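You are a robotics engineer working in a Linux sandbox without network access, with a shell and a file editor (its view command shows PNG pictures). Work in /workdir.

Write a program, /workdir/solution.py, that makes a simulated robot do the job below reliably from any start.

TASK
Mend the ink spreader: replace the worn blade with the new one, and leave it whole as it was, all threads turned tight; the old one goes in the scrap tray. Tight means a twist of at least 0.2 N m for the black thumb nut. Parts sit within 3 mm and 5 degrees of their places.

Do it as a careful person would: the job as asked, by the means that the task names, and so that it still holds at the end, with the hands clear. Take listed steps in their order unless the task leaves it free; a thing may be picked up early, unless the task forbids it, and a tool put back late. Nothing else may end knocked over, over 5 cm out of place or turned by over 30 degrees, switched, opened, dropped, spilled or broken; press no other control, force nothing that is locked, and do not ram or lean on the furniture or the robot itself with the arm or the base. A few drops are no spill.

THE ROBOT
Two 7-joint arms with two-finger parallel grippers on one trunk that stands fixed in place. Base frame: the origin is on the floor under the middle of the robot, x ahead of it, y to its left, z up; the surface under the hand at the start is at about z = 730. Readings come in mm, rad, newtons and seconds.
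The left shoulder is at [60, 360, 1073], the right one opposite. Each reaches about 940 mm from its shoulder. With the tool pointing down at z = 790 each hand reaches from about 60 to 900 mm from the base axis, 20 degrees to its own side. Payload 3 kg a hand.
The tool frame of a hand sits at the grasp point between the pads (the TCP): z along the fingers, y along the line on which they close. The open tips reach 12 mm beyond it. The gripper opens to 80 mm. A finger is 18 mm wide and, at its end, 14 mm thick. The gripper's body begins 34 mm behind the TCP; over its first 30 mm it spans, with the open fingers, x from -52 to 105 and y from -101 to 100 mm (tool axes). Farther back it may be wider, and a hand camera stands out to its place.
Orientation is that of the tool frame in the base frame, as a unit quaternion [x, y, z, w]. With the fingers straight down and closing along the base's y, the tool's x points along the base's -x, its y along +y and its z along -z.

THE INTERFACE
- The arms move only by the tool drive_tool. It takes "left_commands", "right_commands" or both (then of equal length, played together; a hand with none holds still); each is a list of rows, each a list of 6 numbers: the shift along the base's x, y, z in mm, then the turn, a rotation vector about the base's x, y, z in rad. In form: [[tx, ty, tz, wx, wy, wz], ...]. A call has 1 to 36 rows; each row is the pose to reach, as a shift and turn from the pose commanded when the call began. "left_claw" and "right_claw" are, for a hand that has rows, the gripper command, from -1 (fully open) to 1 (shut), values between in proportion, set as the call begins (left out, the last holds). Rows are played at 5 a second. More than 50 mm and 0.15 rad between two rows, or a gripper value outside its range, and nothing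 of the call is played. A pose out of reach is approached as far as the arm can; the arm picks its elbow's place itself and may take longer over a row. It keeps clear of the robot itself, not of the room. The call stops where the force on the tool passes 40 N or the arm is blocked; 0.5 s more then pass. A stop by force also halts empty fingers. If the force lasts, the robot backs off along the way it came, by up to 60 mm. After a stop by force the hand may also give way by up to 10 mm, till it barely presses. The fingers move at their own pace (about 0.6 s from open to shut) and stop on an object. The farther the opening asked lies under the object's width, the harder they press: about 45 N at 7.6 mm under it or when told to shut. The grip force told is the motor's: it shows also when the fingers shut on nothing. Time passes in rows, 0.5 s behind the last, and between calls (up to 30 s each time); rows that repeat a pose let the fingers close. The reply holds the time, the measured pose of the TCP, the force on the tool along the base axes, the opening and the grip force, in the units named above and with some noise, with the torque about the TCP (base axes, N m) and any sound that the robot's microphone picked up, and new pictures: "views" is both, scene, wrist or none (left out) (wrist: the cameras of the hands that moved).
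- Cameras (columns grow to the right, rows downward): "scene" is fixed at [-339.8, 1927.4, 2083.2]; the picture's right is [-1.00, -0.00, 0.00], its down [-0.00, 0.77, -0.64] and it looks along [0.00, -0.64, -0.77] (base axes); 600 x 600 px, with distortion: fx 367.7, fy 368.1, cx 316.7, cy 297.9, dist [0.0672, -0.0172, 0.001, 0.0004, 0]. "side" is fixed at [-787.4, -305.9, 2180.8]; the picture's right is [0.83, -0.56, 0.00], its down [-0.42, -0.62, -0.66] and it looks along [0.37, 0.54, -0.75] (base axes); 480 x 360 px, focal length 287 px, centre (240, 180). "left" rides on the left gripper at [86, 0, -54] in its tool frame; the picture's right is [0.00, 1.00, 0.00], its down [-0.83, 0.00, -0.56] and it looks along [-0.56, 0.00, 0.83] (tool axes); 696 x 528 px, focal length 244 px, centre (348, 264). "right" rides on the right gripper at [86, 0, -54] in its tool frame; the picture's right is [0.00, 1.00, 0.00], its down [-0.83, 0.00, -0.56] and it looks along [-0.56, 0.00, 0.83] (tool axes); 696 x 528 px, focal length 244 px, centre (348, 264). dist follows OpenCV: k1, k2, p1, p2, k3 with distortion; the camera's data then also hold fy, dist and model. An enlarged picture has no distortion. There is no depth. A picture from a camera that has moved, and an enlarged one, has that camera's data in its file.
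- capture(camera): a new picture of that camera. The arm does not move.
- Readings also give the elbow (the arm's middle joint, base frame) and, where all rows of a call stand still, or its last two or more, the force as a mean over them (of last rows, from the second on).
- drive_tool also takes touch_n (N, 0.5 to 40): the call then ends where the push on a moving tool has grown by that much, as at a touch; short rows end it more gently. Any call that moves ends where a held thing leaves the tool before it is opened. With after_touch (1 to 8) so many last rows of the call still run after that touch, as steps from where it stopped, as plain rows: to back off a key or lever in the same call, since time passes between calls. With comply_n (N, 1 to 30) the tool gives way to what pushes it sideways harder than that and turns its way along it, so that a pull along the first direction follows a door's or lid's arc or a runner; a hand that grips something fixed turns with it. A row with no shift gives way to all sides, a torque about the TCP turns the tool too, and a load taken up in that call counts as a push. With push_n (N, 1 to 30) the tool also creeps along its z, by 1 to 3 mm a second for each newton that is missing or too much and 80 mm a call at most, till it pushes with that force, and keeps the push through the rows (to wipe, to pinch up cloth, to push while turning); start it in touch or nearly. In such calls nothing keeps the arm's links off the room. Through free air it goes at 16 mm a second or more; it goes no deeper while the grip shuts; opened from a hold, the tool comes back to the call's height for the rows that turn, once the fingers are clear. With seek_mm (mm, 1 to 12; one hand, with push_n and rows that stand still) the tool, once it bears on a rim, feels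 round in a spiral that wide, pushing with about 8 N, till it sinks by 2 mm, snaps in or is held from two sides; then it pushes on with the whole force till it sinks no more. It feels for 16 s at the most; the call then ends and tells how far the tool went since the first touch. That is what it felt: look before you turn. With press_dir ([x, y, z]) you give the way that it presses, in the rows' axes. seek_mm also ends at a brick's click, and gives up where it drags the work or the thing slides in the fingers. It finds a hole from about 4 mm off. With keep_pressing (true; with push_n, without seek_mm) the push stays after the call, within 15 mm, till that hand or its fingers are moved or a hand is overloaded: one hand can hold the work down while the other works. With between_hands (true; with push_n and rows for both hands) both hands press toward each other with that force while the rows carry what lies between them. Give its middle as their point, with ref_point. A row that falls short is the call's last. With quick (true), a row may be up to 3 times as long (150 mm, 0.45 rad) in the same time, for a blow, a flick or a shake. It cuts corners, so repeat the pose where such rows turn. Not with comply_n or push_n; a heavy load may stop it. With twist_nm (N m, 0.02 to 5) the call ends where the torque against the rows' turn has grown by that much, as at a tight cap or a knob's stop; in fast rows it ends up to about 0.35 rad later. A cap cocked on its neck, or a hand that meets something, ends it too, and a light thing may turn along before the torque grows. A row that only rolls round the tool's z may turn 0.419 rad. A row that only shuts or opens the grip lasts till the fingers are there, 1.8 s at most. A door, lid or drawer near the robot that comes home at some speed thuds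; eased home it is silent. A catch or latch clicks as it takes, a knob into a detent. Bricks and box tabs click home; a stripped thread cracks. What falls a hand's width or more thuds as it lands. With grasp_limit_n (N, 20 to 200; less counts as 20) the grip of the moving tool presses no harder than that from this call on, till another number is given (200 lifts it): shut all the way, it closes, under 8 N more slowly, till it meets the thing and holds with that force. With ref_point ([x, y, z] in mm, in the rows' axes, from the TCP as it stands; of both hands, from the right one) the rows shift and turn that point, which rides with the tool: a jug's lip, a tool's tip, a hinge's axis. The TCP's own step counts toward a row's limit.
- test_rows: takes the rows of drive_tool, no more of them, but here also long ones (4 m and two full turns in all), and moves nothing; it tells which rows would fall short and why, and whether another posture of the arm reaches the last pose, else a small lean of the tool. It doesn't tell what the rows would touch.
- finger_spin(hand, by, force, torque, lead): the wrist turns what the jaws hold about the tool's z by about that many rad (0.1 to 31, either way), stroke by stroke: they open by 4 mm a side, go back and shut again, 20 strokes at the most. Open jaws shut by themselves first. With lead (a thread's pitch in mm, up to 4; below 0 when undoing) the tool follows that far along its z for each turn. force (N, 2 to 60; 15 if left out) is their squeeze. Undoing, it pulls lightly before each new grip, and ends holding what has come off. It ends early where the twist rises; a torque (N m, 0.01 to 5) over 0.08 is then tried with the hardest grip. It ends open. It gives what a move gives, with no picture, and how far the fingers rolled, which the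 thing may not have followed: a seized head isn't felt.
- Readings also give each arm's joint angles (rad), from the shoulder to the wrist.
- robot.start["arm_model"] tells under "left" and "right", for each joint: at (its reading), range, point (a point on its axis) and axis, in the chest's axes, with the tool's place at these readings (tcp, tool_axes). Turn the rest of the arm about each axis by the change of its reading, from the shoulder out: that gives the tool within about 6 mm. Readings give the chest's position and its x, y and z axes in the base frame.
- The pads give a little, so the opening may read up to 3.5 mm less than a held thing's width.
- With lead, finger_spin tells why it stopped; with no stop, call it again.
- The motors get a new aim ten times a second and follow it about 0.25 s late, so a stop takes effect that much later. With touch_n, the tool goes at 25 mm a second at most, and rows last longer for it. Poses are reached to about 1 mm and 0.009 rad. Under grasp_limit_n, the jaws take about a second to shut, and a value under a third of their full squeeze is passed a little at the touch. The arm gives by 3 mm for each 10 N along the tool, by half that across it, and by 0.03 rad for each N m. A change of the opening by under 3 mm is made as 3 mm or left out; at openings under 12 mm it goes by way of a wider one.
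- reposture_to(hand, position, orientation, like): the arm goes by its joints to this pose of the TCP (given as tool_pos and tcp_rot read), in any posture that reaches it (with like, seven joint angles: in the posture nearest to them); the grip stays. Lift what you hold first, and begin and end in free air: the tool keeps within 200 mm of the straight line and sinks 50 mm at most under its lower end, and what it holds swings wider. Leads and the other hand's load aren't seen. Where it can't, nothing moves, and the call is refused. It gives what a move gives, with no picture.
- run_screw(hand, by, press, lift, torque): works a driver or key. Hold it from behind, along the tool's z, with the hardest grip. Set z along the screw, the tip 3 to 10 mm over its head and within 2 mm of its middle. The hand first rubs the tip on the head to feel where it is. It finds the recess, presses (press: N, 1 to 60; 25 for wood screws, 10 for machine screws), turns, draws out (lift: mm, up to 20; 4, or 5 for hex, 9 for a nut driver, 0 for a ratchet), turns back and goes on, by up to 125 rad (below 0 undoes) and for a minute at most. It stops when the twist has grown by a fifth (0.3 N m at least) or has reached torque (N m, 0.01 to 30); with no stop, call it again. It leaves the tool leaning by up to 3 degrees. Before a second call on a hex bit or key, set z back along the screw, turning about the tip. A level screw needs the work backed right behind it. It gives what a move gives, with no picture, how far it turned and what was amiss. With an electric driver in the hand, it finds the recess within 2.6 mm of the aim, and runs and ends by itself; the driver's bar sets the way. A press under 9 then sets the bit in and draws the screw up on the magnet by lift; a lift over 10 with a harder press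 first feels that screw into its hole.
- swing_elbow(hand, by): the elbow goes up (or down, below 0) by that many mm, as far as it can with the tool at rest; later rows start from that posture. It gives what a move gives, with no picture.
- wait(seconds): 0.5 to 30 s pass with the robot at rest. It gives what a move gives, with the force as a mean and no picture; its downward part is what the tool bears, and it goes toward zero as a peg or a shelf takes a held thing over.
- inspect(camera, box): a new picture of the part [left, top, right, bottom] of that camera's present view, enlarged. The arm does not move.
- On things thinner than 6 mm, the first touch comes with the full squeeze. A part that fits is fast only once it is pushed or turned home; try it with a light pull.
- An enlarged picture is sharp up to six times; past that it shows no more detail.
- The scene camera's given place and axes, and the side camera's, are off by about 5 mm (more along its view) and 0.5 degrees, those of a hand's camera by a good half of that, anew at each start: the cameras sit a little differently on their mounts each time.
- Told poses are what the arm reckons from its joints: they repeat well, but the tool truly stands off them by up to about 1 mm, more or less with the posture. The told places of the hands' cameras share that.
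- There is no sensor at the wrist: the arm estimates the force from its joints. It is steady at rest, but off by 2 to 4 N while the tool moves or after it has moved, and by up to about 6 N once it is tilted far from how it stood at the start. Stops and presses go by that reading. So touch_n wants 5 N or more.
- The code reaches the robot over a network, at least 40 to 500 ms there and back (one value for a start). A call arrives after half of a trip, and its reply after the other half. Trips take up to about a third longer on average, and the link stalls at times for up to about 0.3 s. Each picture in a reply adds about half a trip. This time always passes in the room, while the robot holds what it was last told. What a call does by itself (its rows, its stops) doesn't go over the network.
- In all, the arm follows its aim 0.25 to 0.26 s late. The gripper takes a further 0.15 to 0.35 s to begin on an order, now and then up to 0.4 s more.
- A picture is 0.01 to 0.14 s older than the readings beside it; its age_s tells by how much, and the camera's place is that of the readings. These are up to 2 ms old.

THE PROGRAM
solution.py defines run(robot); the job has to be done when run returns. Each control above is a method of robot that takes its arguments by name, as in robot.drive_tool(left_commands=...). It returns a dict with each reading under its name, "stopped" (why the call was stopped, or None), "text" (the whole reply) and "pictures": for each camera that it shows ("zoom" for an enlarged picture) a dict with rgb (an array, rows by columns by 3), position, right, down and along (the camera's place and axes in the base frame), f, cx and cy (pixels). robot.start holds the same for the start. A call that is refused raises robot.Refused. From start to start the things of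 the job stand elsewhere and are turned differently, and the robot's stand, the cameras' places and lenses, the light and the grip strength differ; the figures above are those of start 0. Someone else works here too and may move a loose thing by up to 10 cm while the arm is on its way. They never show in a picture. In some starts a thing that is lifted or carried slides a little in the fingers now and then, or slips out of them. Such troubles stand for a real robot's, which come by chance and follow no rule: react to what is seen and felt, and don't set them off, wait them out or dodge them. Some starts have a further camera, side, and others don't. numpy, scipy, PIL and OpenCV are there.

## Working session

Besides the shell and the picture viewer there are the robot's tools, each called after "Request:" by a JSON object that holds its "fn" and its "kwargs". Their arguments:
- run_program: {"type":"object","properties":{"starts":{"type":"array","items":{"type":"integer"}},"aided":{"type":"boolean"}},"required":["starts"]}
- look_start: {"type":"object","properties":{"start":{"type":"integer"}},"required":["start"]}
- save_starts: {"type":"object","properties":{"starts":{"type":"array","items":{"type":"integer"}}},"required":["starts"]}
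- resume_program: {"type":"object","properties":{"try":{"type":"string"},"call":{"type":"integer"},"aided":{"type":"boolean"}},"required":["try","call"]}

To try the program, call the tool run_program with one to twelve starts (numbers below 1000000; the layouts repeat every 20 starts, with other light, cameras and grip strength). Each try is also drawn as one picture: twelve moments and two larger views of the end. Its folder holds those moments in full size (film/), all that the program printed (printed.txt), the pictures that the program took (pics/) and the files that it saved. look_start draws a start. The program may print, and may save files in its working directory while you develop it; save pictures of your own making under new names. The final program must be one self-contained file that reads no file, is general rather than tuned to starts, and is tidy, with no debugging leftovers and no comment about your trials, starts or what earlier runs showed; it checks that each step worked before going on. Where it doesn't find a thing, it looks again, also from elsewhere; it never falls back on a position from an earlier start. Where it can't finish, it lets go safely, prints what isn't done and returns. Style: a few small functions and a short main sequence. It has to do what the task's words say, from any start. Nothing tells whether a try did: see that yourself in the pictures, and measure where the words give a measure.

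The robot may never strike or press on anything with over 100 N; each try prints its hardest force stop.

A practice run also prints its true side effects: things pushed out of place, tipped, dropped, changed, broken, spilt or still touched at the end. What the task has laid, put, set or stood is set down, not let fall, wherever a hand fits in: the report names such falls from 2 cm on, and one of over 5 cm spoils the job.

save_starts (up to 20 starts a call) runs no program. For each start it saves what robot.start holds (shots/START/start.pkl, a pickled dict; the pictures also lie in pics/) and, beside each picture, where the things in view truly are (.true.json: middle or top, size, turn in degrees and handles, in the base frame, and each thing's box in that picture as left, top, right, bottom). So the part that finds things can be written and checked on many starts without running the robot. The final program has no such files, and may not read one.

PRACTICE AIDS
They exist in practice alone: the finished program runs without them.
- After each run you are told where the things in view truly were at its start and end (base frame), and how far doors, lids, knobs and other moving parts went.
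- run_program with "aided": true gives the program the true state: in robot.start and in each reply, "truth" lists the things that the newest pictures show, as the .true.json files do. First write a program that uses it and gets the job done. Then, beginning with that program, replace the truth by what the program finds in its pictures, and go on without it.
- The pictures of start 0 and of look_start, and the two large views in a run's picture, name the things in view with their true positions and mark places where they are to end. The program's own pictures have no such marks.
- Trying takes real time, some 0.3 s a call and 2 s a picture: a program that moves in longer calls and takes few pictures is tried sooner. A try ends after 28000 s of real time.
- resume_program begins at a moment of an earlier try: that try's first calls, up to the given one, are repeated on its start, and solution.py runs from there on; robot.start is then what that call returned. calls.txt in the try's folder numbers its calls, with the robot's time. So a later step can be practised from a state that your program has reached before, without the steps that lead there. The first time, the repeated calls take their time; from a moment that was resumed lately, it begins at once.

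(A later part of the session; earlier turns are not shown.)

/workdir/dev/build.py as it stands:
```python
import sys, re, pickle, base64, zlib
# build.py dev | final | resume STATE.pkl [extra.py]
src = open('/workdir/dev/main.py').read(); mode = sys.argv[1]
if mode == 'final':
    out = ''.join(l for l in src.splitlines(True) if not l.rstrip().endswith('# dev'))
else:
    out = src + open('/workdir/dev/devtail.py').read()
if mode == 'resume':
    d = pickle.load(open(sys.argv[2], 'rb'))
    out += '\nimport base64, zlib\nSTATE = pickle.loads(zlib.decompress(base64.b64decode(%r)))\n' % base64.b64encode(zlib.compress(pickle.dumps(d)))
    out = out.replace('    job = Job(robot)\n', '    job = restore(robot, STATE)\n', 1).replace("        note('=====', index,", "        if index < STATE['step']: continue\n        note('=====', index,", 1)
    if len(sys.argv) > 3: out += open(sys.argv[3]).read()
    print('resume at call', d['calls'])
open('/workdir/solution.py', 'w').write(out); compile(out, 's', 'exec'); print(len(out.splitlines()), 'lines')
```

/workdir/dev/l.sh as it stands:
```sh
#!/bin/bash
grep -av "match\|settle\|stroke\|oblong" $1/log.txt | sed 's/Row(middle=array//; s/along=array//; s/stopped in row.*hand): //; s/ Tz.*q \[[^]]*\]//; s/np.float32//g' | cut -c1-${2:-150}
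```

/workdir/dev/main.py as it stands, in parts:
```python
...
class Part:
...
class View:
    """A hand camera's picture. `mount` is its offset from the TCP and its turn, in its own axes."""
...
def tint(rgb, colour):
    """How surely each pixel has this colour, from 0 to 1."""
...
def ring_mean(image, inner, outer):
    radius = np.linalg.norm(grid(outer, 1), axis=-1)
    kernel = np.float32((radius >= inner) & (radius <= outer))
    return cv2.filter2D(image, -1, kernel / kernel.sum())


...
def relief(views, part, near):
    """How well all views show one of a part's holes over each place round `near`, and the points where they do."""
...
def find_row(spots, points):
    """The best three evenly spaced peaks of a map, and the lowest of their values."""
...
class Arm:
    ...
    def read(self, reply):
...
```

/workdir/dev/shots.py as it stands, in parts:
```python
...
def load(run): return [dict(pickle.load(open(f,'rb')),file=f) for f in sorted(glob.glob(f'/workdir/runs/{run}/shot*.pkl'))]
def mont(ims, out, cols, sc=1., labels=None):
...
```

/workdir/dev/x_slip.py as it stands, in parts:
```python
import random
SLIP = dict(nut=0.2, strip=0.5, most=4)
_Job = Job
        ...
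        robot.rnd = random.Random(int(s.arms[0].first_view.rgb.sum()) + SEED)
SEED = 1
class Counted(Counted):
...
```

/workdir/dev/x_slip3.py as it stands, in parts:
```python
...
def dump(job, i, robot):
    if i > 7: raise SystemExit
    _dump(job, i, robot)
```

```bash
cd /workdir; grep -al "TROUBLE" runs/0[0-3]*/log.txt | while read f; do if ! grep -aq "^DROP" $f; then awk -v f=$f '/^=====/{s=$0} /^TROUBLE/{print f, substr(s,7,30), $0}' $f | head -2; fi; done | sed 's#runs/##; s#/log.txt##' | tail -40; bash dev/l.sh runs/046_start7 170 | awk '/===== 7/,0' | head -50
```

```text
016_start7 12 screwing nut 2 on calls 592 TROUBLE the views of the studs do not agree
016_start7 12 screwing nut 2 on calls 592 TROUBLE the views of the studs do not agree
017_start13 8 fitting the new blade calls  TROUBLE the new blade is not where it should be
020_start20 9 fitting the clamp bar calls  TROUBLE the clamp bar is not where it should be
020_start23 11 screwing nut 3 on calls 545 TROUBLE a nut has slid in the fingers
020_start26 7 putting the worn blade in th TROUBLE the worn blade is not to be seen
020_start26 7 putting the worn blade in th TROUBLE the worn blade is not to be seen
020_start29 6 taking the clamp bar off cal TROUBLE the clamp bar does not come up
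020_start30 10 screwing nut 1 on calls 428 TROUBLE the thumb nut is not where it should be
021_start35 11 screwing nut 3 on calls 566 TROUBLE the thumb nut is not where it should be
021_start36 8 fitting the new blade calls  TROUBLE a move was stopped short
021_start38 9 fitting the clamp bar calls  TROUBLE the clamp bar is not where it should be
021_start46 11 screwing nut 3 on calls 539 TROUBLE the thumb nut is not where it should be
021_start50 8 fitting the new blade calls  TROUBLE a move was stopped short
021_start50 8 fitting the new blade calls  TROUBLE a move was stopped short
023_start50 9 fitting the clamp bar calls  TROUBLE the clamp bar does not go down on the studs
023_start50 10 screwing nut 1 on calls 497 TROUBLE end
025_start62  TROUBLE the clamp bar does not come up
026_start65 6 taking the clamp bar off cal TROUBLE a move was stopped
026_start65 6 taking the clamp bar off cal TROUBLE the clamp bar is not where it should be
027_start62  TROUBLE the clamp bar is not to be seen
027_start62  TROUBLE the clamp bar is not to be seen
031_start70 4 taking nut 3 off calls 112 TROUBLE something is in the way of a nut
031_start72 10 screwing nut 1 on calls 431 TROUBLE the thumb nut is not where it should be
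031_start73 9 fitting the clamp bar calls  TROUBLE the clamp bar is not where it should be
031_start74 8 fitting the new blade calls  TROUBLE the new blade does not go down on the studs
031_start76 12 screwing nut 2 on calls 655 TROUBLE a nut has slid in the fingers
031_start77 8 fitting the new blade calls  TROUBLE the new blade does not go down on the studs
031_start78 3 taking nut 1 off calls 49 TROUBLE something is in the way of a nut
031_start79 11 screwing nut 3 on calls 530 TROUBLE a nut does not meet its stud
031_start80 8 fitting the new blade calls  TROUBLE the new blade is not where it should be
033_start92 7 putting the worn blade in th TROUBLE the worn blade slipped out of the hand
033_start92 7 putting the worn blade in th TROUBLE the hand does not hold the worn blade
035_start92  TROUBLE the worn blade is not where it should be
035_start92  TROUBLE the worn blade is not where it should be
036_start92  TROUBLE the hand does not hold the worn blade
038_start1  TROUBLE something is in the way of the worn blade
038_start1  TROUBLE the hand does not hold the worn blade
039_start8  TROUBLE the hand does not hold the worn blade
039_start8  TROUBLE the hand does not hold the worn blade
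===== 7 putting the worn blade in the scrap tray calls 261
   found  
  at grip l t 536.0 [668.   39.9 769.7] yaw -90.1 w 63.7 0.1 F [-0.7  0.3  2.6]  
  gripped l t 537.8 [668.   40.1 769.7] yaw -90.0 w 49.6 44.8 F [-0.7  0.3  2.6]  
  lifted l t 540.3 [667.5  40.3 800. ] yaw -90.1 w 49.6 44.8 F [-0.1  0.3 -1.4]  
DROP 64 worn blade 0 hand [-14.   0.  88.] [([-14.0, 2.0, 28.0], -90.0, 0)]
   STOP l t 545.2 [667.8  39.8 818. ] yaw -90.1 w 0.0 33.9 F [-0.3  0.2  0.5] the held thing left the tool 
TROUBLE the worn blade slipped out of the hand
   strip 67 worn blade ([680.6 ,  40.61, 762.5 ]), ([ 0.03, -1.  , -0.05])) 0.25 [(0.6944958), (0.6849718)]
   caught ([679.68,  40.26, 768.5 ]), ([-0.02,  1.  , -0.05])) 0.26
   found fitted 
   found  
  at grip l t 578.3 [667.7  39.4 770.6] yaw -89.9 w 64.0 0.0 F [ 0.3 -0.1  1.5]  
  gripped l t 580.1 [667.8  39.6 770.6] yaw -89.9 w 49.6 45.1 F [-0.3 -0.2  1.2]  
TROUBLE the worn blade slipped out of the hand
   strip 71 worn blade ([681.01,  39.5 , 761.5 ]), ([-0.02,  1.  ,  0.03])) 0.3 [(0.6766689), (0.68067336)]
   caught ([681.43,  39.7 , 765.5 ]), ([ 0.01, -1.  , -0.09])) 0.35
   found fitted 
   found  
  at grip l t 625.3 [668.3  39.8 769.7] yaw -90.5 w 64.0 0.0 F [0.9 0.5 2.2]  
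  gripped l t 627.1 [668.3  39.8 769.7] yaw -90.5 w 49.6 45.2 F [1.2 0.3 2.1]  
  lifted l t 629.6 [667.9  40.  799.9] yaw -90.5 w 49.6 44.7 F [-0.2  0.3 -2.9]  
DROP 72 worn blade 0 hand [-8. 63. 88.] [([-38.0, 41.0, 20.0], -90.0, 41)]
   STOP l t 636.8 [673.7 102.  818.5] yaw -69.2 w 0.0 33.7 F [ 0.5 -0.1  0.5] the held thing left the tool 
TROUBLE the worn blade slipped out of the hand
   strip 75 worn blade ([651.16,  80.91, 761.5 ]), ([-0.02, -1.  ,  0.03])) 0.94 [(0.93333334), (0.93333334)]
  drag l t 674.1 [629.1  72.2 751.5] yaw -0.5 w 0.0 32.5 F [-0.5 -0.1  1.5] TOUCH 
  SHORT of [602.   72.  818.5] False [0.536, 0.574, -0.045, 1.983, 0.051, 0.59, 0.449]
   l t 679.0 [596.7  72.8 812. ] yaw -0.3 w 0.0 32.4 F [ 0.4 -0.4 -0.5]  
  raked l t 693.0 [570.3  72.5 818.5] yaw 0.0 w 0.0 32.3 F [1.1 0.5 0. ]  
   strip 77 worn blade ([602.66,  80.41, 739.5 ]), ([-0.01, -1.  ,  0.03])) 0.93 [(0.0), (0.0)]
   found  
   found  
   ends [266.83  74.14] [742.6 736.4]
   strip 80 worn blade ([603.16,  79.51, 739.5 ]), ([-0.01, -1.  ,  0.  ])) 0.74 [(0.0), (0.0)]
   found  
   measure worn blade [-0.84 -0.21 -0.01] [-0.03  0.    0.  ] 0.05
  at grip l t 740.2 [589.3  54.8 746.5] yaw -90.4 w 64.3 0.0 F [ 0.1 -0.6  2. ]  
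   measure worn blade [-0.03 -0.22  0.01] [-0.03  0.   -0.03] 0.13
  gripped l t 746.4 [589.1  55.1 746.4] yaw -90.5 w 49.0 44.4 F [0.  0.5 1.5]  
  lifted l t 748.9 [589.4  55.4 775.8] yaw -90.3 w 49.0 44.6 F [ 0.4 -0.1 -1.4]  
  in tray l t 761.8 [766.6 353.8 750.4] yaw 14.9 w 49.0 45.3 F [-0.8  0.2  1.3] TOUCH 
   walls [0.8 0.8]
===== 8 fitting the new blade calls 405
```

```bash
cd /workdir; python3 dev/build.py dev; sed 's/^SEED = 1/SEED = 5/; s/nut=0.2, strip=0.5, most=4/nut=0.12, strip=0.5, most=3/' dev/x_slip.py >> solution.py
```

```text
1118 lines
```

Request:
{"fn": "run_program", "kwargs": {"starts": [0,2,4,6,9,11,15,19], "aided": true}}

```text
start 0: the program ran to its end; ended at 1504 s after 963 calls; force stops 0; side effects: none; picture: runs/048_start0/film.png
truly, at the start (base frame, mm): new blade middle [645.0, -108.0, 734.0], turned 14.0 degrees; long clamp bar middle [731.0, 90.0, 768.0], turned -90.0 degrees; black thumb nut middle [731.0, 155.0, 780.0], turned -90.0 degrees; black thumb nut middle [731.0, 90.0, 780.0], turned -90.0 degrees; black thumb nut middle [731.0, 25.0, 780.0], turned -90.0 degrees; worn blade middle [718.0, 90.0, 758.0], turned -90.0 degrees; blade scrap top [685.0, 310.0, 734.0], turned -86.0 degrees; scrap tray middle [685.0, 310.0, 742.0], turned -86.0 degrees; squeegee handle middle [765.0, 90.0, 760.0], turned -90.0 degrees; red lock middle [595.0, 590.0, 740.0], turned -75.0 degrees; drop block middle [700.0, 540.0, 742.0], turned -100.0 degrees
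truly, at the end (base frame, mm): new blade middle [718.0, 90.0, 758.0], turned -90.0 degrees; long clamp bar middle [731.0, 90.0, 768.0], turned -90.0 degrees; black thumb nut middle [731.0, 156.0, 780.0], turned -91.0 degrees; black thumb nut middle [731.0, 91.0, 780.0], turned -92.0 degrees; black thumb nut middle [731.0, 26.0, 780.0], turned -90.0 degrees; worn blade middle [685.0, 306.0, 738.0], turned 3.0 degrees; blade scrap top [685.0, 308.0, 734.0], turned -86.0 degrees; red thumb nut middle [630.0, -485.0, 737.0], turned -90.0 degrees; red lock middle [595.0, 590.0, 740.0], turned -75.0 degrees; corner guide middle [645.0, -560.0, 738.0], turned 4.0 degrees; red thumb nut middle [695.0, -485.0, 737.0], turned -90.0 degrees; scrap tray middle [685.0, 308.0, 742.0], turned -86.0 degrees; drop block middle [700.0, 540.0, 742.0], turned -100.0 degrees; letter r block middle [595.0, 700.0, 742.0], turned -165.0 degrees; corner guide middle [727.0, -560.0, 738.0], turned -85.0 degrees
retry: fit_strip the new blade slipped out of the hand
retry: fit_strip the new blade slipped out of the hand
The blade is replaced and the three nuts are tight.

start 2: the program ran to its end; ended at 1437 s after 854 calls; force stops 0; side effects: none; picture: runs/048_start2/film.png
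truly, at the start (base frame, mm): new blade middle [594.0, -324.0, 734.0], turned 180.0 degrees; long clamp bar middle [681.0, -60.0, 768.0], turned -90.0 degrees; black thumb nut middle [681.0, 5.0, 780.0], turned -90.0 degrees; black thumb nut middle [681.0, -60.0, 780.0], turned -90.0 degrees; black thumb nut middle [681.0, -125.0, 780.0], turned -90.0 degrees; worn blade middle [668.0, -60.0, 758.0], turned -90.0 degrees; blade scrap top [822.0, 224.0, 734.0], turned -82.0 degrees; squeegee handle middle [715.0, -60.0, 760.0], turned -90.0 degrees; drop block middle [650.0, 390.0, 742.0], turned -100.0 degrees; scrap tray middle [822.0, 224.0, 742.0], turned -82.0 degrees; red lock middle [545.0, 440.0, 740.0], turned -75.0 degrees
truly, at the end (base frame, mm): new blade middle [669.0, -60.0, 758.0], turned -90.0 degrees; long clamp bar middle [681.0, -59.0, 768.0], turned -90.0 degrees; black thumb nut middle [681.0, 5.0, 780.0], turned -90.0 degrees; black thumb nut middle [681.0, -60.0, 780.0], turned -100.0 degrees; black thumb nut middle [681.0, -125.0, 780.0], turned -101.0 degrees; worn blade middle [817.0, 220.0, 738.0], turned 8.0 degrees; blade scrap top [822.0, 223.0, 734.0], turned -82.0 degrees; red lock middle [545.0, 440.0, 740.0], turned -75.0 degrees; drop block middle [650.0, 390.0, 742.0], turned -100.0 degrees; red thumb nut middle [580.0, -635.0, 737.0], turned -90.0 degrees; letter n block middle [540.0, 670.0, 742.0], turned -82.0 degrees; red thumb nut middle [645.0, -635.0, 737.0], turned -90.0 degrees
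retry: fit_strip the clamp bar slipped out of the hand
The blade is replaced and the three nuts are tight.

start 4: the program ran to its end; ended at 1638 s after 823 calls; force stops 0; side effects: none; picture: runs/048_start4/film.png
truly, at the start (base frame, mm): new blade middle [735.0, -151.0, 734.0], turned -151.0 degrees; long clamp bar middle [681.0, 90.0, 768.0], turned -90.0 degrees; black thumb nut middle [681.0, 155.0, 780.0], turned -90.0 degrees; black thumb nut middle [681.0, 90.0, 780.0], turned -90.0 degrees; black thumb nut middle [681.0, 25.0, 780.0], turned -90.0 degrees; worn blade middle [668.0, 90.0, 758.0], turned -90.0 degrees; blade scrap top [633.0, 368.0, 734.0], turned -98.0 degrees; scrap tray middle [633.0, 368.0, 742.0], turned -98.0 degrees; squeegee handle middle [715.0, 90.0, 760.0], turned -90.0 degrees; drop block middle [650.0, 540.0, 742.0], turned -100.0 degrees; letter t block middle [755.0, 545.0, 742.0], turned 80.0 degrees; red lock middle [545.0, 590.0, 740.0], turned -75.0 degrees; red thumb nut middle [580.0, -485.0, 737.0], turned -90.0 degrees; red thumb nut middle [645.0, -485.0, 737.0], turned -90.0 degrees; squeegee leaflet middle [968.0, 190.0, 863.0], turned -89.0 degrees
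truly, at the end (base frame, mm): new blade middle [668.0, 90.0, 758.0], turned -90.0 degrees; long clamp bar middle [681.0, 90.0, 768.0], turned -90.0 degrees; black thumb nut middle [680.0, 155.0, 780.0], turned -87.0 degrees; black thumb nut middle [681.0, 90.0, 780.0], turned -89.0 degrees; black thumb nut middle [682.0, 25.0, 780.0], turned -103.0 degrees; worn blade middle [633.0, 367.0, 738.0], turned -9.0 degrees; blade scrap top [632.0, 368.0, 734.0], turned -98.0 degrees; red thumb nut middle [580.0, -485.0, 737.0], turned -90.0 degrees; red lock middle [545.0, 590.0, 740.0], turned -75.0 degrees; scrap tray middle [632.0, 368.0, 742.0], turned -98.0 degrees; corner guide middle [595.0, -560.0, 738.0], turned 4.0 degrees; red thumb nut middle [645.0, -485.0, 737.0], turned -90.0 degrees; drop block middle [650.0, 540.0, 742.0], turned -100.0 degrees; corner guide middle [677.0, -560.0, 738.0], turned -85.0 degrees; letter r block middle [545.0, 700.0, 742.0], turned -165.0 degrees
retry: fit_strip the clamp bar slipped out of the hand
The blade is replaced and the three nuts are tight.

start 6: the program ran to its end; ended at 1653 s after 952 calls; force stops 0; side effects: none; picture: runs/048_start6/film.png
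truly, at the start (base frame, mm): new blade middle [635.0, -201.0, 734.0], turned -180.0 degrees; long clamp bar middle [731.0, 40.0, 768.0], turned -90.0 degrees; black thumb nut middle [731.0, 105.0, 780.0], turned -90.0 degrees; black thumb nut middle [731.0, 40.0, 780.0], turned -90.0 degrees; black thumb nut middle [731.0, -25.0, 780.0], turned -90.0 degrees; worn blade middle [718.0, 40.0, 758.0], turned -90.0 degrees; blade scrap top [667.0, 286.0, 734.0], turned -83.0 degrees; scrap tray middle [667.0, 286.0, 742.0], turned -83.0 degrees; drop block middle [700.0, 490.0, 742.0], turned -100.0 degrees; red lock middle [595.0, 540.0, 740.0], turned -75.0 degrees; letter t block middle [805.0, 495.0, 742.0], turned 80.0 degrees; letter r block middle [595.0, 650.0, 742.0], turned -165.0 degrees; squeegee handle middle [765.0, 40.0, 760.0], turned -90.0 degrees; red thumb nut middle [630.0, -535.0, 737.0], turned -90.0 degrees
truly, at the end (base frame, mm): new blade middle [718.0, 40.0, 758.0], turned -90.0 degrees; long clamp bar middle [731.0, 40.0, 768.0], turned -90.0 degrees; black thumb nut middle [731.0, 105.0, 780.0], turned -99.0 degrees; black thumb nut middle [731.0, 40.0, 780.0], turned -67.0 degrees; black thumb nut middle [730.0, -25.0, 780.0], turned -85.0 degrees; worn blade middle [667.0, 287.0, 738.0], turned 8.0 degrees; blade scrap top [667.0, 286.0, 734.0], turned -83.0 degrees; red lock middle [595.0, 540.0, 740.0], turned -75.0 degrees; red thumb nut middle [630.0, -535.0, 737.0], turned -90.0 degrees; letter r block middle [595.0, 650.0, 742.0], turned -165.0 degrees; scrap tray middle [667.0, 286.0, 742.0], turned -83.0 degrees; drop block middle [700.0, 490.0, 742.0], turned -100.0 degrees; corner guide middle [645.0, -610.0, 738.0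], turned 4.0 degrees; red thumb nut middle [695.0, -535.0, 737.0], turned -90.0 degrees
retry: unscrew the thumb nut slipped out of the hand
retry: unscrew the thumb nut slipped out of the hand
retry: fit_strip the new blade slipped out of the hand
retry: fit_strip the clamp bar is not where it should be
The blade is replaced and the three nuts are tight.

start 9: the program ran to its end; ended at 1472 s after 891 calls; force stops 0; side effects: none; picture: runs/048_start9/film.png
truly, at the start (base frame, mm): new blade middle [501.0, -271.0, 734.0], turned -168.0 degrees; long clamp bar middle [581.0, -60.0, 768.0], turned -90.0 degrees; black thumb nut middle [581.0, 5.0, 780.0], turned -90.0 degrees; black thumb nut middle [581.0, -60.0, 780.0], turned -90.0 degrees; black thumb nut middle [581.0, -125.0, 780.0], turned -90.0 degrees; worn blade middle [568.0, -60.0, 758.0], turned -90.0 degrees; blade scrap top [628.0, 189.0, 734.0], turned -97.0 degrees; scrap tray middle [628.0, 189.0, 742.0], turned -97.0 degrees; drop block middle [550.0, 390.0, 742.0], turned -100.0 degrees; squeegee leaflet middle [791.0, -162.0, 863.0], turned -87.0 degrees; letter t block middle [655.0, 395.0, 742.0], turned 80.0 degrees; red lock middle [445.0, 440.0, 740.0], turned -75.0 degrees; squeegee handle middle [615.0, -60.0, 760.0], turned -90.0 degrees
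truly, at the end (base frame, mm): new blade middle [569.0, -61.0, 758.0], turned -89.0 degrees; long clamp bar middle [581.0, -60.0, 768.0], turned -89.0 degrees; black thumb nut middle [580.0, 5.0, 780.0], turned -87.0 degrees; black thumb nut middle [581.0, -60.0, 780.0], turned -89.0 degrees; black thumb nut middle [582.0, -125.0, 780.0], turned -84.0 degrees; worn blade middle [629.0, 193.0, 738.0], turned -6.0 degrees; blade scrap top [628.0, 191.0, 734.0], turned -97.0 degrees; red lock middle [445.0, 440.0, 740.0], turned -75.0 degrees; letter r block middle [445.0, 550.0, 742.0], turned -165.0 degrees; drop block middle [550.0, 390.0, 742.0], turned -100.0 degrees; red thumb nut middle [480.0, -635.0, 737.0], turned -90.0 degrees; letter n block middle [440.0, 670.0, 742.0], turned -82.0 degrees; letter t block middle [655.0, 395.0, 742.0], turned 80.0 degrees; red thumb nut middle [545.0, -635.0, 737.0], turned -90.0 degrees; corner guide middle [495.0, -710.0, 738.0], turned 4.0 degrees; scrap tray middle [628.0, 191.0, 742.0], turned -97.0 degrees
retry: unscrew the thumb nut slipped out of the hand
retry: lift_bar the clamp bar slipped out of the hand
retry: lift_bar the clamp bar slipped out of the hand
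The blade is replaced and the three nuts are tight.

start 11: the program ran to its end; ended at 1586 s after 845 calls; force stops 0; side effects: none; picture: runs/048_start11/film.png
truly, at the start (base frame, mm): new blade middle [653.0, -199.0, 734.0], turned 116.0 degrees; long clamp bar middle [681.0, 40.0, 768.0], turned -90.0 degrees; black thumb nut middle [681.0, 105.0, 780.0], turned -90.0 degrees; black thumb nut middle [681.0, 40.0, 780.0], turned -90.0 degrees; black thumb nut middle [681.0, -25.0, 780.0], turned -90.0 degrees; worn blade middle [668.0, 40.0, 758.0], turned -90.0 degrees; blade scrap top [704.0, 320.0, 734.0], turned -82.0 degrees; scrap tray middle [704.0, 320.0, 742.0], turned -82.0 degrees; squeegee handle middle [715.0, 40.0, 760.0], turned -90.0 degrees; drop block middle [650.0, 490.0, 742.0], turned -100.0 degrees; red lock middle [545.0, 540.0, 740.0], turned -75.0 degrees; letter t block middle [755.0, 495.0, 742.0], turned 80.0 degrees; red thumb nut middle [580.0, -535.0, 737.0], turned -90.0 degrees; red thumb nut middle [645.0, -535.0, 737.0], turned -90.0 degrees; letter r block middle [545.0, 650.0, 742.0], turned -165.0 degrees
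truly, at the end (base frame, mm): new blade middle [653.0, -199.0, 734.0], turned 116.0 degrees; long clamp bar middle [516.0, 44.0, 735.0], turned -90.0 degrees; black thumb nut middle [547.0, 198.0, 737.0], turned -2.0 degrees; black thumb nut middle [583.0, 197.0, 737.0], turned -4.0 degrees; black thumb nut middle [576.0, -96.0, 737.0], turned -66.0 degrees; worn blade middle [696.0, 303.0, 749.0], turned 5.0 degrees; blade scrap top [704.0, 320.0, 734.0], turned -82.0 degrees; red lock middle [545.0, 540.0, 740.0], turned -75.0 degrees; red thumb nut middle [580.0, -535.0, 737.0], turned -90.0 degrees; drop block middle [650.0, 490.0, 742.0], turned -100.0 degrees; letter r block middle [545.0, 650.0, 742.0], turned -165.0 degrees; red thumb nut middle [645.0, -535.0, 737.0], turned -90.0 degrees; corner guide middle [595.0, -610.0, 738.0], turned 4.0 degrees; scrap tray middle [704.0, 320.0, 742.0], turned -82.0 degrees; corner guide middle [677.0, -610.0, 738.0], turned -85.0 degrees
retry: unscrew the thumb nut slipped out of the hand
retry: scrap_worn_blade the worn blade slipped out of the hand
retry: scrap_worn_blade the worn blade is not to be seen
retry: scrap_worn_blade the worn blade is not to be seen
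retry: scrap_worn_blade the worn blade is not to be seen
retry: scrap_worn_blade the worn blade is not to be seen
retry: scrap_worn_blade the worn blade is not to be seen
retry: scrap_worn_blade the worn blade is not to be seen
retry: scrap_worn_blade the worn blade is not to be seen
Stopped while putting the worn blade in the scrap tray: the worn blade is not to be seen. Not done: putting the worn blade in the scrap tray; fitting the new blade; fitting the clamp bar; screwing nut 1 on; screwing nut 3 on; screwing nut 2 on

start 15: the program ran to its end; ended at 1525 s after 946 calls; force stops 0; side effects: none; picture: runs/048_start15/film.png
truly, at the start (base frame, mm): new blade middle [670.0, -246.0, 734.0], turned 1.0 degrees; long clamp bar middle [731.0, -10.0, 768.0], turned -90.0 degrees; black thumb nut middle [731.0, 55.0, 780.0], turned -90.0 degrees; black thumb nut middle [731.0, -10.0, 780.0], turned -90.0 degrees; black thumb nut middle [731.0, -75.0, 780.0], turned -90.0 degrees; worn blade middle [718.0, -10.0, 758.0], turned -90.0 degrees; blade scrap top [764.0, 280.0, 734.0], turned -67.0 degrees; red thumb nut middle [630.0, -585.0, 737.0], turned -90.0 degrees; red thumb nut middle [695.0, -585.0, 737.0], turned -90.0 degrees; scrap tray middle [764.0, 280.0, 742.0], turned -67.0 degrees; squeegee handle middle [765.0, -10.0, 760.0], turned -90.0 degrees; short clamp bar middle [830.0, -585.0, 735.0], turned 1.0 degrees
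truly, at the end (base frame, mm): new blade middle [718.0, -10.0, 758.0], turned -89.0 degrees; long clamp bar middle [731.0, -11.0, 768.0], turned -90.0 degrees; black thumb nut middle [731.0, 55.0, 780.0], turned -89.0 degrees; black thumb nut middle [731.0, -10.0, 780.0], turned -93.0 degrees; black thumb nut middle [731.0, -75.0, 780.0], turned -117.0 degrees; worn blade middle [764.0, 278.0, 738.0], turned 23.0 degrees; blade scrap top [765.0, 279.0, 734.0], turned -67.0 degrees; red lock middle [595.0, 490.0, 740.0], turned -75.0 degrees; letter r block middle [595.0, 600.0, 742.0], turned -165.0 degrees; red thumb nut middle [630.0, -585.0, 737.0], turned -90.0 degrees; drop block middle [700.0, 440.0, 742.0], turned -100.0 degrees; red thumb nut middle [695.0, -585.0, 737.0], turned -90.0 degrees; corner guide middle [645.0, -660.0, 738.0], turned 4.0 degrees
retry: scrap_worn_blade the worn blade slipped out of the hand
retry: fit_strip the clamp bar slipped out of the hand
The blade is replaced and the three nuts are tight.

start 19: the program ran to its end; ended at 1525 s after 820 calls; force stops 0; side effects: none; picture: runs/048_start19/film.png
truly, at the start (base frame, mm): new blade middle [614.0, -130.0, 734.0], turned 2.0 degrees; long clamp bar middle [681.0, 40.0, 768.0], turned -90.0 degrees; black thumb nut middle [681.0, 105.0, 780.0], turned -90.0 degrees; black thumb nut middle [681.0, 40.0, 780.0], turned -90.0 degrees; black thumb nut middle [681.0, -25.0, 780.0], turned -90.0 degrees; worn blade middle [668.0, 40.0, 758.0], turned -90.0 degrees; blade scrap top [698.0, 279.0, 734.0], turned -65.0 degrees; scrap tray middle [698.0, 279.0, 742.0], turned -65.0 degrees; drop block middle [650.0, 490.0, 742.0], turned -100.0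 degrees; squeegee handle middle [715.0, 40.0, 760.0], turned -90.0 degrees; red lock middle [545.0, 540.0, 740.0], turned -75.0 degrees; letter t block middle [755.0, 495.0, 742.0], turned 80.0 degrees; red thumb nut middle [580.0, -535.0, 737.0], turned -90.0 degrees; red thumb nut middle [645.0, -535.0, 737.0], turned -90.0 degrees
truly, at the end (base frame, mm): new blade middle [614.0, -130.0, 734.0], turned 2.0 degrees; long clamp bar middle [495.0, 37.0, 735.0], turned -79.0 degrees; black thumb nut middle [549.0, 197.0, 737.0], turned -27.0 degrees; black thumb nut middle [510.0, 197.0, 737.0], turned -3.0 degrees; black thumb nut middle [543.0, -59.0, 737.0], turned -93.0 degrees; worn blade middle [576.0, 344.0, 750.0], turned -69.0 degrees; blade scrap top [706.0, 286.0, 734.0], turned -66.0 degrees; red lock middle [545.0, 540.0, 740.0], turned -75.0 degrees; red thumb nut middle [580.0, -535.0, 737.0], turned -90.0 degrees; drop block middle [650.0, 490.0, 742.0], turned -100.0 degrees; letter r block middle [545.0, 650.0, 742.0], turned -165.0 degrees; red thumb nut middle [645.0, -535.0, 737.0], turned -90.0 degrees; corner guide middle [595.0, -610.0, 738.0], turned 4.0 degrees; corner guide middle [677.0, -610.0, 738.0], turned -85.0 degrees; scrap tray middle [706.0, 286.0, 742.0], turned -66.0 degrees
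retry: scrap_worn_blade the worn blade slipped out of the hand
retry: scrap_worn_blade a place is out of reach
retry: scrap_worn_blade the worn blade slipped out of the hand
retry: scrap_worn_blade the worn blade is not to be seen
retry: scrap_worn_blade the worn blade is not to be seen
retry: scrap_worn_blade the worn blade is not to be seen
retry: scrap_worn_blade the worn blade is not to be seen
retry: scrap_worn_blade the worn blade is not to be seen
Stopped while putting the worn blade in the scrap tray: the worn blade is not to be seen. Not done: putting the worn blade in the scrap tray; fitting the new blade; fitting the clamp bar; screwing nut 1 on; screwing nut 3 on; screwing nut 2 on
```

```bash
cd /workdir; for s in 11 19; do echo "#### $s"; bash dev/l.sh runs/048_start$s 170 | awk '/===== 7/,0' | head -42; done
```

```text
#### 11
===== 7 putting the worn blade in the scrap tray calls 274
   found  
  at grip l t 544.7 [667.1  39.3 769.2] yaw -90.2 w 63.8 0.0 F [ 0.6  1.2 -0.6]  
  gripped l t 546.4 [667.   39.3 768.9] yaw -90.2 w 49.8 45.9 F [0.2 1.6 0.4]  
  lifted l t 548.9 [667.5  39.7 798.6] yaw -90.2 w 49.8 46.0 F [ 1.1  1.1 -1.6]  
DROP 69 worn blade 0 hand [ 15. 279.  88.] [([15.0, 263.0, 19.0], 5.0, 26)]
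   STOP l t 558.2 [695.3 319.5 817.9] yaw 8.1 w 0.0 33.3 F [-1.   0.5 -0.9] the held thing left the tool 
TROUBLE the worn blade slipped out of the hand
   strip 72 worn blade ([693.32, 316.44, 747.8 ]), ([1.  , 0.09, 0.02])) 0.42 [(0.0), (0.0)]
   caught ([693.32, 316.44, 747.8 ]), ([1.  , 0.09, 0.02])) 0.42
  raked l t 609.4 [570.3 136.9 817.8] yaw 0.3 w 0.0 23.8 F [ 1.   1.3 -1.4]  
   strip 74 worn blade ([693.82, 316.44, 745.8 ]), ([1.  , 0.08, 0.02])) 0.46 [(0.0), (0.0)]
   caught ([693.82, 316.44, 745.8 ]), ([1.  , 0.08, 0.02])) 0.46
   strip 76 worn blade ([694.17, 316.69, 745.8 ]), ([1.  , 0.08, 0.02])) 0.4 [(0.0), (0.0)]
   caught ([694.17, 316.69, 745.8 ]), ([1.  , 0.08, 0.02])) 0.4
   strip 78 worn blade ([696.17, 317.19, 743.8 ]), ([1.  , 0.08, 0.02])) 0.21 [(0.0), (0.0)]
   caught ([696.17, 317.19, 743.8 ]), ([1.  , 0.08, 0.02])) 0.21
   strip 80 worn blade None 0.0 [(0.0), (0.0)]
   caught ([710.99,  35.68, 756.8 ]), ([ 0.44,  0.88, -0.2 ])) 0.08
   strip 82 worn blade None 0.0 [(0.002234247), (0.007555816)]
   caught ([696.49,  34.68, 771.8 ]), ([0.26, 0.97, 0.02])) 0.09
   strip 84 worn blade None 0.0 [(0.0), (0.0)]
   caught ([625.59, -64.31, 768.  ]), ([-0.81, -0.58, -0.04])) 0.0
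   strip 86 worn blade ([628.67, -79.31, 782.  ]), ([0.88, 0.39, 0.27])) 0.0 [(0.0), (0.007355147)]
   caught ([629.09, -62.81, 764.  ]), ([-0.8 , -0.59, -0.11])) 0.01
TROUBLE the worn blade is not to be seen
   found  
   ends [-28.99 -16.01] [811.39 812.15]
   strip 90 worn blade ([695.32, 316.94, 743.8 ]), ([ 1.  ,  0.09, -0.02])) 0.44 [(0.0), (0.0)]
   caught ([695.32, 316.94, 743.8 ]), ([ 1.  ,  0.09, -0.02])) 0.44
  raked l t 752.0 [569.6 136.7 818. ] yaw 0.0 w 0.0 35.2 F [ 1.9  1.2 -0.1]  
   strip 92 worn blade ([694.32, 316.44, 746.8 ]), ([1.  , 0.08, 0.  ])) 0.45 [(0.0), (0.0)]
   caught ([694.32, 316.44, 746.8 ]), ([1.  , 0.08, 0.  ])) 0.45
   strip 94 worn blade ([693.67, 316.19, 747.8 ]), ([ 1.  ,  0.09, -0.02])) 0.42 [(0.0), (0.0)]
   caught ([693.67, 316.19, 747.8 ]), ([ 1.  ,  0.09, -0.02])) 0.42
   strip 96 worn blade ([694.17, 316.69, 746.8 ]), ([1.  , 0.08, 0.  ])) 0.21 [(0.0), (0.0)]
   caught ([694.17, 316.69, 746.8 ]), ([1.  , 0.08, 0.  ])) 0.21
   strip 98 worn blade ([740.67,  72.19, 745.8 ]), ([-0.11, -0.98,  0.14])) 0.03 [(0.0), (0.0)]
   caught ([712.99,  32.18, 752.8 ]), ([ 0.47,  0.84, -0.26])) 0.06
   strip 100 worn blade None 0.0 [(0.0), (0.006171084)]
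   caught ([695.99,  37.18, 771.8 ]), ([0.24, 0.97, 0.02])) 0.08
   strip 102 worn blade None 0.0 [(0.0), (0.0)]
#### 19
===== 7 putting the worn blade in the scrap tray calls 257
   found  
  at grip l t 530.7 [667.6  40.3 770.3] yaw -90.0 w 64.0 0.0 F [0.9 0.  1.3]  
  gripped l t 532.5 [667.6  40.4 770.2] yaw -90.0 w 49.5 46.5 F [1.1 0.  1.2]  
  lifted l t 534.9 [667.4  39.7 800.2] yaw -90.0 w 49.5 46.9 F [ 0.7 -0.7 -4.6]  
DROP 64 worn blade 0 hand [ -0. 104.  88.] [([-1.0, 87.0, 47.0], -44.0, 21)]
   STOP l t 543.0 [681.  144.6 818.3] yaw -40.0 w 0.0 29.6 F [ 1.7 -0.4 -0.3] the held thing left the tool 
TROUBLE the worn blade slipped out of the hand
   strip 67 worn blade ([689.59, 136.32, 777.3 ]), ([ 0.72, -0.69,  0.09])) 0.45 [(0.020673722), (0.08839531)]
   caught ([689.59, 136.32, 777.3 ]), ([ 0.72, -0.69,  0.09])) 0.45
  drag l t 572.7 [629.7 136.3 787.6] yaw -0.2 w 0.0 31.7 F [ 0.9 -1.8  3.2] TOUCH 
  raked l t 588.2 [570.6 137.1 818.1] yaw 0.3 w 0.0 32.3 F [ 0.5  1.  -1.1]  
   strip 69 worn blade ([659.09, 123.32, 779.3 ]), ([ 0.59, -0.79,  0.18])) 0.6 [(0.2083416), (0.22222222)]
   found  perched
   found  
   ends [181.16  17.75] [797.54 761.06]
   strip 72 worn blade ([658.64, 124.08, 780.3 ]), ([ 0.59, -0.79,  0.17])) 0.16 [(0.32706654), (0.27108145)]
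   caught ([658.64, 124.08, 780.3 ]), ([ 0.59, -0.79,  0.17])) 0.16
  SHORT of [630.01 137.38 787.3 ] False [0.463, 0.625, -0.089, 1.965, 0.098, 0.55, 0.305]
   l t 630.3 [630.6 137.1 792.1] yaw -0.2 w 0.0 35.4 F [-1.9 -0.3 11. ]  
  SHORT of [630.01 137.38 787.3 ] False [0.468, 0.625, -0.093, 1.967, 0.094, 0.541, 0.311]
   l t 631.3 [630.6 137.1 791.8] yaw -0.1 w 0.0 35.0 F [-3.   2.1 19.8]  
  SHORT of [630.01 137.38 787.3 ] False [0.469, 0.627, -0.094, 1.969, 0.093, 0.534, 0.312]
   l t 632.4 [630.7 137.2 791.6] yaw -0.1 w 0.0 35.1 F [-5.1  2.1 27.4]  
TROUBLE a place is out of reach
  SHORT of [630.8 137.  818.3] False [0.463, 0.595, -0.091, 1.977, 0.094, 0.569, 0.307]
   l t 637.7 [629.3 138.1 803.9] yaw -0.1 w 7.9 0.1 F [1.1 0.3 0. ]  
   found  
   ends [181.16  17.75] [797.54 761.06]
   strip 76 worn blade ([650.14, 121.58, 777.3 ]), ([ 0.64, -0.74,  0.22])) 0.14 [(0.36370495), (0.23040833)]
   caught ([700.12,  33.67, 772.3 ]), ([0.31, 0.95, 0.02])) 0.15
  drag l t 677.0 [630.1 137.9 767.5] yaw 0.1 w 0.0 35.9 F [ 2.6 -1.9  0. ] TOUCH 
  SHORT of [601.7 137.4 818.3] False [0.466, 0.513, -0.07, 2.093, 0.066, 0.534, 0.349]
   l t 681.9 [597.9 137.6 813.1] yaw 0.1 w 0.0 36.4 F [ 0.1 -1.5 -3.4]  
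  raked l t 695.7 [569.8 137.4 818.2] yaw -0.0 w 0.0 36.5 F [ 0.8 -0.1 -1.2]  
   strip 78 worn blade ([601.14, 103.58, 751.3 ]), ([ 0.95, -0.26,  0.15])) 0.71 [(0.3238011), (0.3947325)]
   found  perched
   measure worn blade [-0.81  0.33  2.08] [-0.03  0.07  0.32] 0.1
  at grip l t 730.8 [597.2  91.3 747. ] yaw -15.3 w 63.8 0.1 F [ 2.1 -0.8  0.6]  
  gripped l t 732.6 [597.3  91.3 747.1] yaw -15.3 w 49.9 47.0 F [ 1.1 -0.6  0.4]  
  lifted l t 735.1 [597.3  91.7 777.3] yaw -15.2 w 49.9 46.7 F [ 0.2 -1.  -2.6]  
  parked l t 744.6 [508.6 347.4 742.3] yaw -90.6 w 49.9 47.0 F [-0.7  0.4  1.3] TOUCH 
```

```bash
cd /workdir; bash dev/l.sh runs/048_start19 170 | awk '/===== 7/,0' | sed -n 43,66p; cd dev; python3 -c "
from shots import *
ims=[]
for run,idx in (('048_start11',(71,72,75)),('048_start19',(66,71,72)),('048_start19',(88,89,90))):
    S={int(s['file'][-7:-4]):s for s in load(run)}
    ims+=[S[i]['rgb'][:400] for i in idx]
mont(ims,'/tmp/m.png',3,0.75)"
```

```text
   strip 83 worn blade ([523.  , 346.11, 735.3 ]), ([0.02, 1.  , 0.  ])) 0.25 [(0.0), (0.0)]
   found  
   measure worn blade [-2.33  0.3   0.01] [ 0.59 -0.01 -0.02] 0.08
  at grip l t 785.6 [507.7 346.7 745.5] yaw -91.5 w 63.8 0.1 F [2.4 0.1 2.5]  
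   measure worn blade [ 0.09  0.31 -0.01] [ 0.01 -0.    0.01] 0.03
  gripped l t 792.0 [507.7 346.8 745.6] yaw -91.5 w 49.5 47.2 F [1.5 1.1 1.8]  
  lifted l t 794.5 [507.8 346.4 775. ] yaw -91.5 w 49.5 47.2 F [ 0.1 -1.4 -3.3]  
   STOP l t 797.5 [566.7 327.9 819.2] yaw -55.0 w 25.1 0.1 F [-0.1  0.8 -1.3] the held thing left the tool 
TROUBLE the worn blade slipped out of the hand
   strip 92 worn blade ([558.59, 332.11, 752.3 ]), ([-0.34,  0.93, -0.17])) 0.13 [(0.0), (0.11852337)]
   caught ([558.59, 332.11, 752.3 ]), ([-0.34,  0.93, -0.17])) 0.13
  raked l t 851.6 [569.9 137.7 817.6] yaw -0.3 w 0.0 36.5 F [ 1.6 -0.5 -2.4]  
   strip 94 worn blade ([559.59, 320.61, 750.3 ]), ([-0.38,  0.9 , -0.22])) 0.07 [(0.0), (0.072620444)]
   caught ([559.59, 320.61, 750.3 ]), ([-0.38,  0.9 , -0.22])) 0.07
   strip 96 worn blade None 0.0 [(0.002558695), (0.20191318)]
   caught None 0.0
   strip 98 worn blade ([587.07, 348.64, 751.3 ]), ([-0.37,  0.92, -0.12])) 0.08 [(0.0), (0.0)]
   caught ([587.07, 348.64, 751.3 ]), ([-0.37,  0.92, -0.12])) 0.08
   strip 100 worn blade None 0.0 [(0.22347446), (0.24502532)]
   caught ([701.84,  39.45, 768.3 ]), ([ 0.31,  0.95, -0.04])) 0.09
   strip 102 worn blade ([742.57,   9.14, 741.3 ]), ([-0.06, -0.99,  0.1 ])) 0.06 [(0.0), (0.0)]
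   caught ([710.84,  28.45, 756.3 ]), ([ 0.48,  0.85, -0.24])) 0.07
   strip 104 worn blade ([687.57,  -1.36, 772.2 ]), ([-0.93, -0.02,  0.38])) 0.01 [(0.31111112), (0.057533253)]
   caught ([684.07, -23.36, 775.2 ]), ([-0.89,  0.31,  0.34])) 0.02
```

View /tmp/m.png

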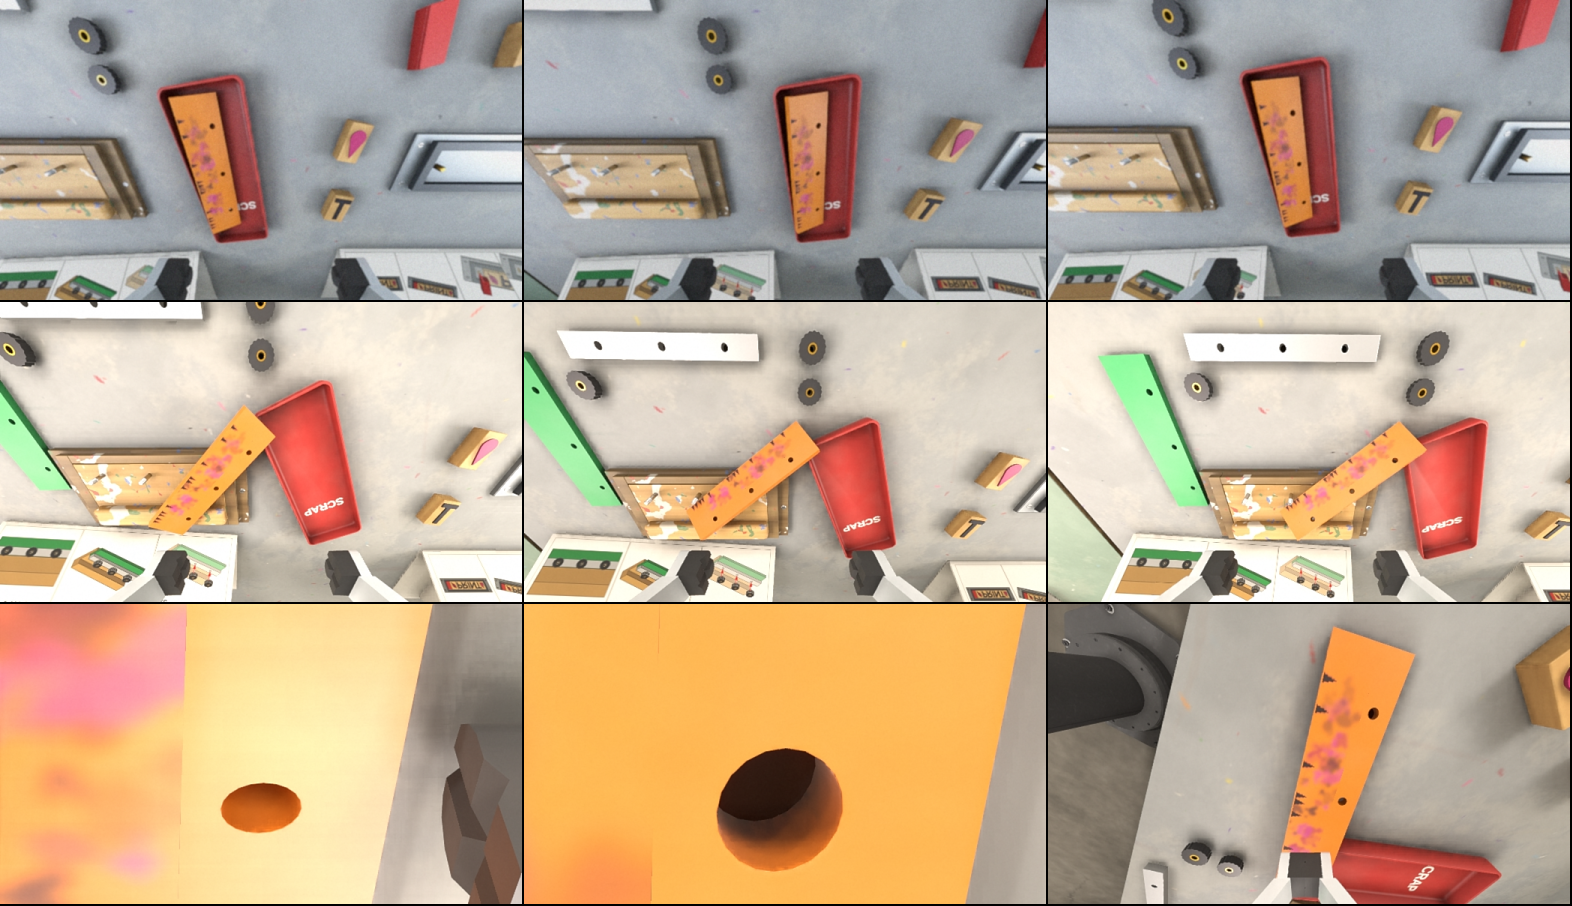

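```bash
cd /workdir/dev; cat > t13.py <<'E'
import os,sys,re; sys.path.insert(0,'/workdir/dev'); from shots import *
os.chdir('/tmp'); import main as M
from multiprocessing import Pool
cv2.setNumThreads(1)
P={'worn blade':M.Part("worn blade", 200, 50, 9, seat=24, marks=(-1, 0, 1), offset=13, colour="orange"),
   'new blade':M.Part("new blade", 200, 50, 9, seat=24, marks=(-1, 0, 1), offset=13, colour="green"),
   'clamp bar':M.Part("clamp bar", 200, 22, 10, seat=33, marks=(-1, 0, 1), colour="grey")}
cases=[]
for f in sorted(glob.glob('/workdir/runs/03[37]*/log.txt')+glob.glob('/workdir/runs/04*/log.txt')):
    t=open(f,errors='ignore').read(); m=re.findall(r'calibrated.*?Row\(middle=array\(\[(.*?)\]',t)
    if not m: continue
    st=np.array(eval('['+m[-1]+']')); n={}
    for g in re.finditer(r'\s+strip (\d+) (\w+ \w+) ',t):
        n[g[2]]=n.get(g[2],0)+1
        if n[g[2]]<=10: cases.append((f[:-8],int(g[1]),g[2],st))
def views(c):
    S=[pickle.load(open('%s/shot%03d.pkl'%(c[0],i),'rb')) for i in (c[1]-1,c[1])]
    return [M.View(s,s['tool'],s['mount']) for s in S]
def hm(kind):
    def f(rgb,colour):
        level=np.log((rgb.max(-1) if kind=='A' else rgb.mean(-1) if kind=='B' else rgb[...,1])+20)
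        dark=M.ring_mean(level,5,8)-M.ring_mean(level,0,2.5)
        return dark*M.ring_mean(M.tint(rgb,colour),4,8)*(rgb.max(-1)>0)
    return f
def one(c):
    vs=views(c); part=P[c[2]]; near=np.r_[(vs[0].tcp+vs[1].tcp)[:2]/2+[30,0],730+part.height]; out={}
    for k in 'ABC':
        M.hole_map=hm(k); r,s=M.find_row(*M.relief(vs,part,near)); out[k]=(r and (r.middle,r.along),s)
    return out
if __name__=='__main__':
    print(len(cases))
    with Pool(os.cpu_count()) as p: R=p.map(one,cases)
    pickle.dump((cases,R),open('/tmp/t13.pkl','wb'))
E
nproc; time python3 t13.py
```

```text
2
282
Still running in the background as job /tmp/bash_jobs.1000/ff9f5d64180b (pid 10214).
```

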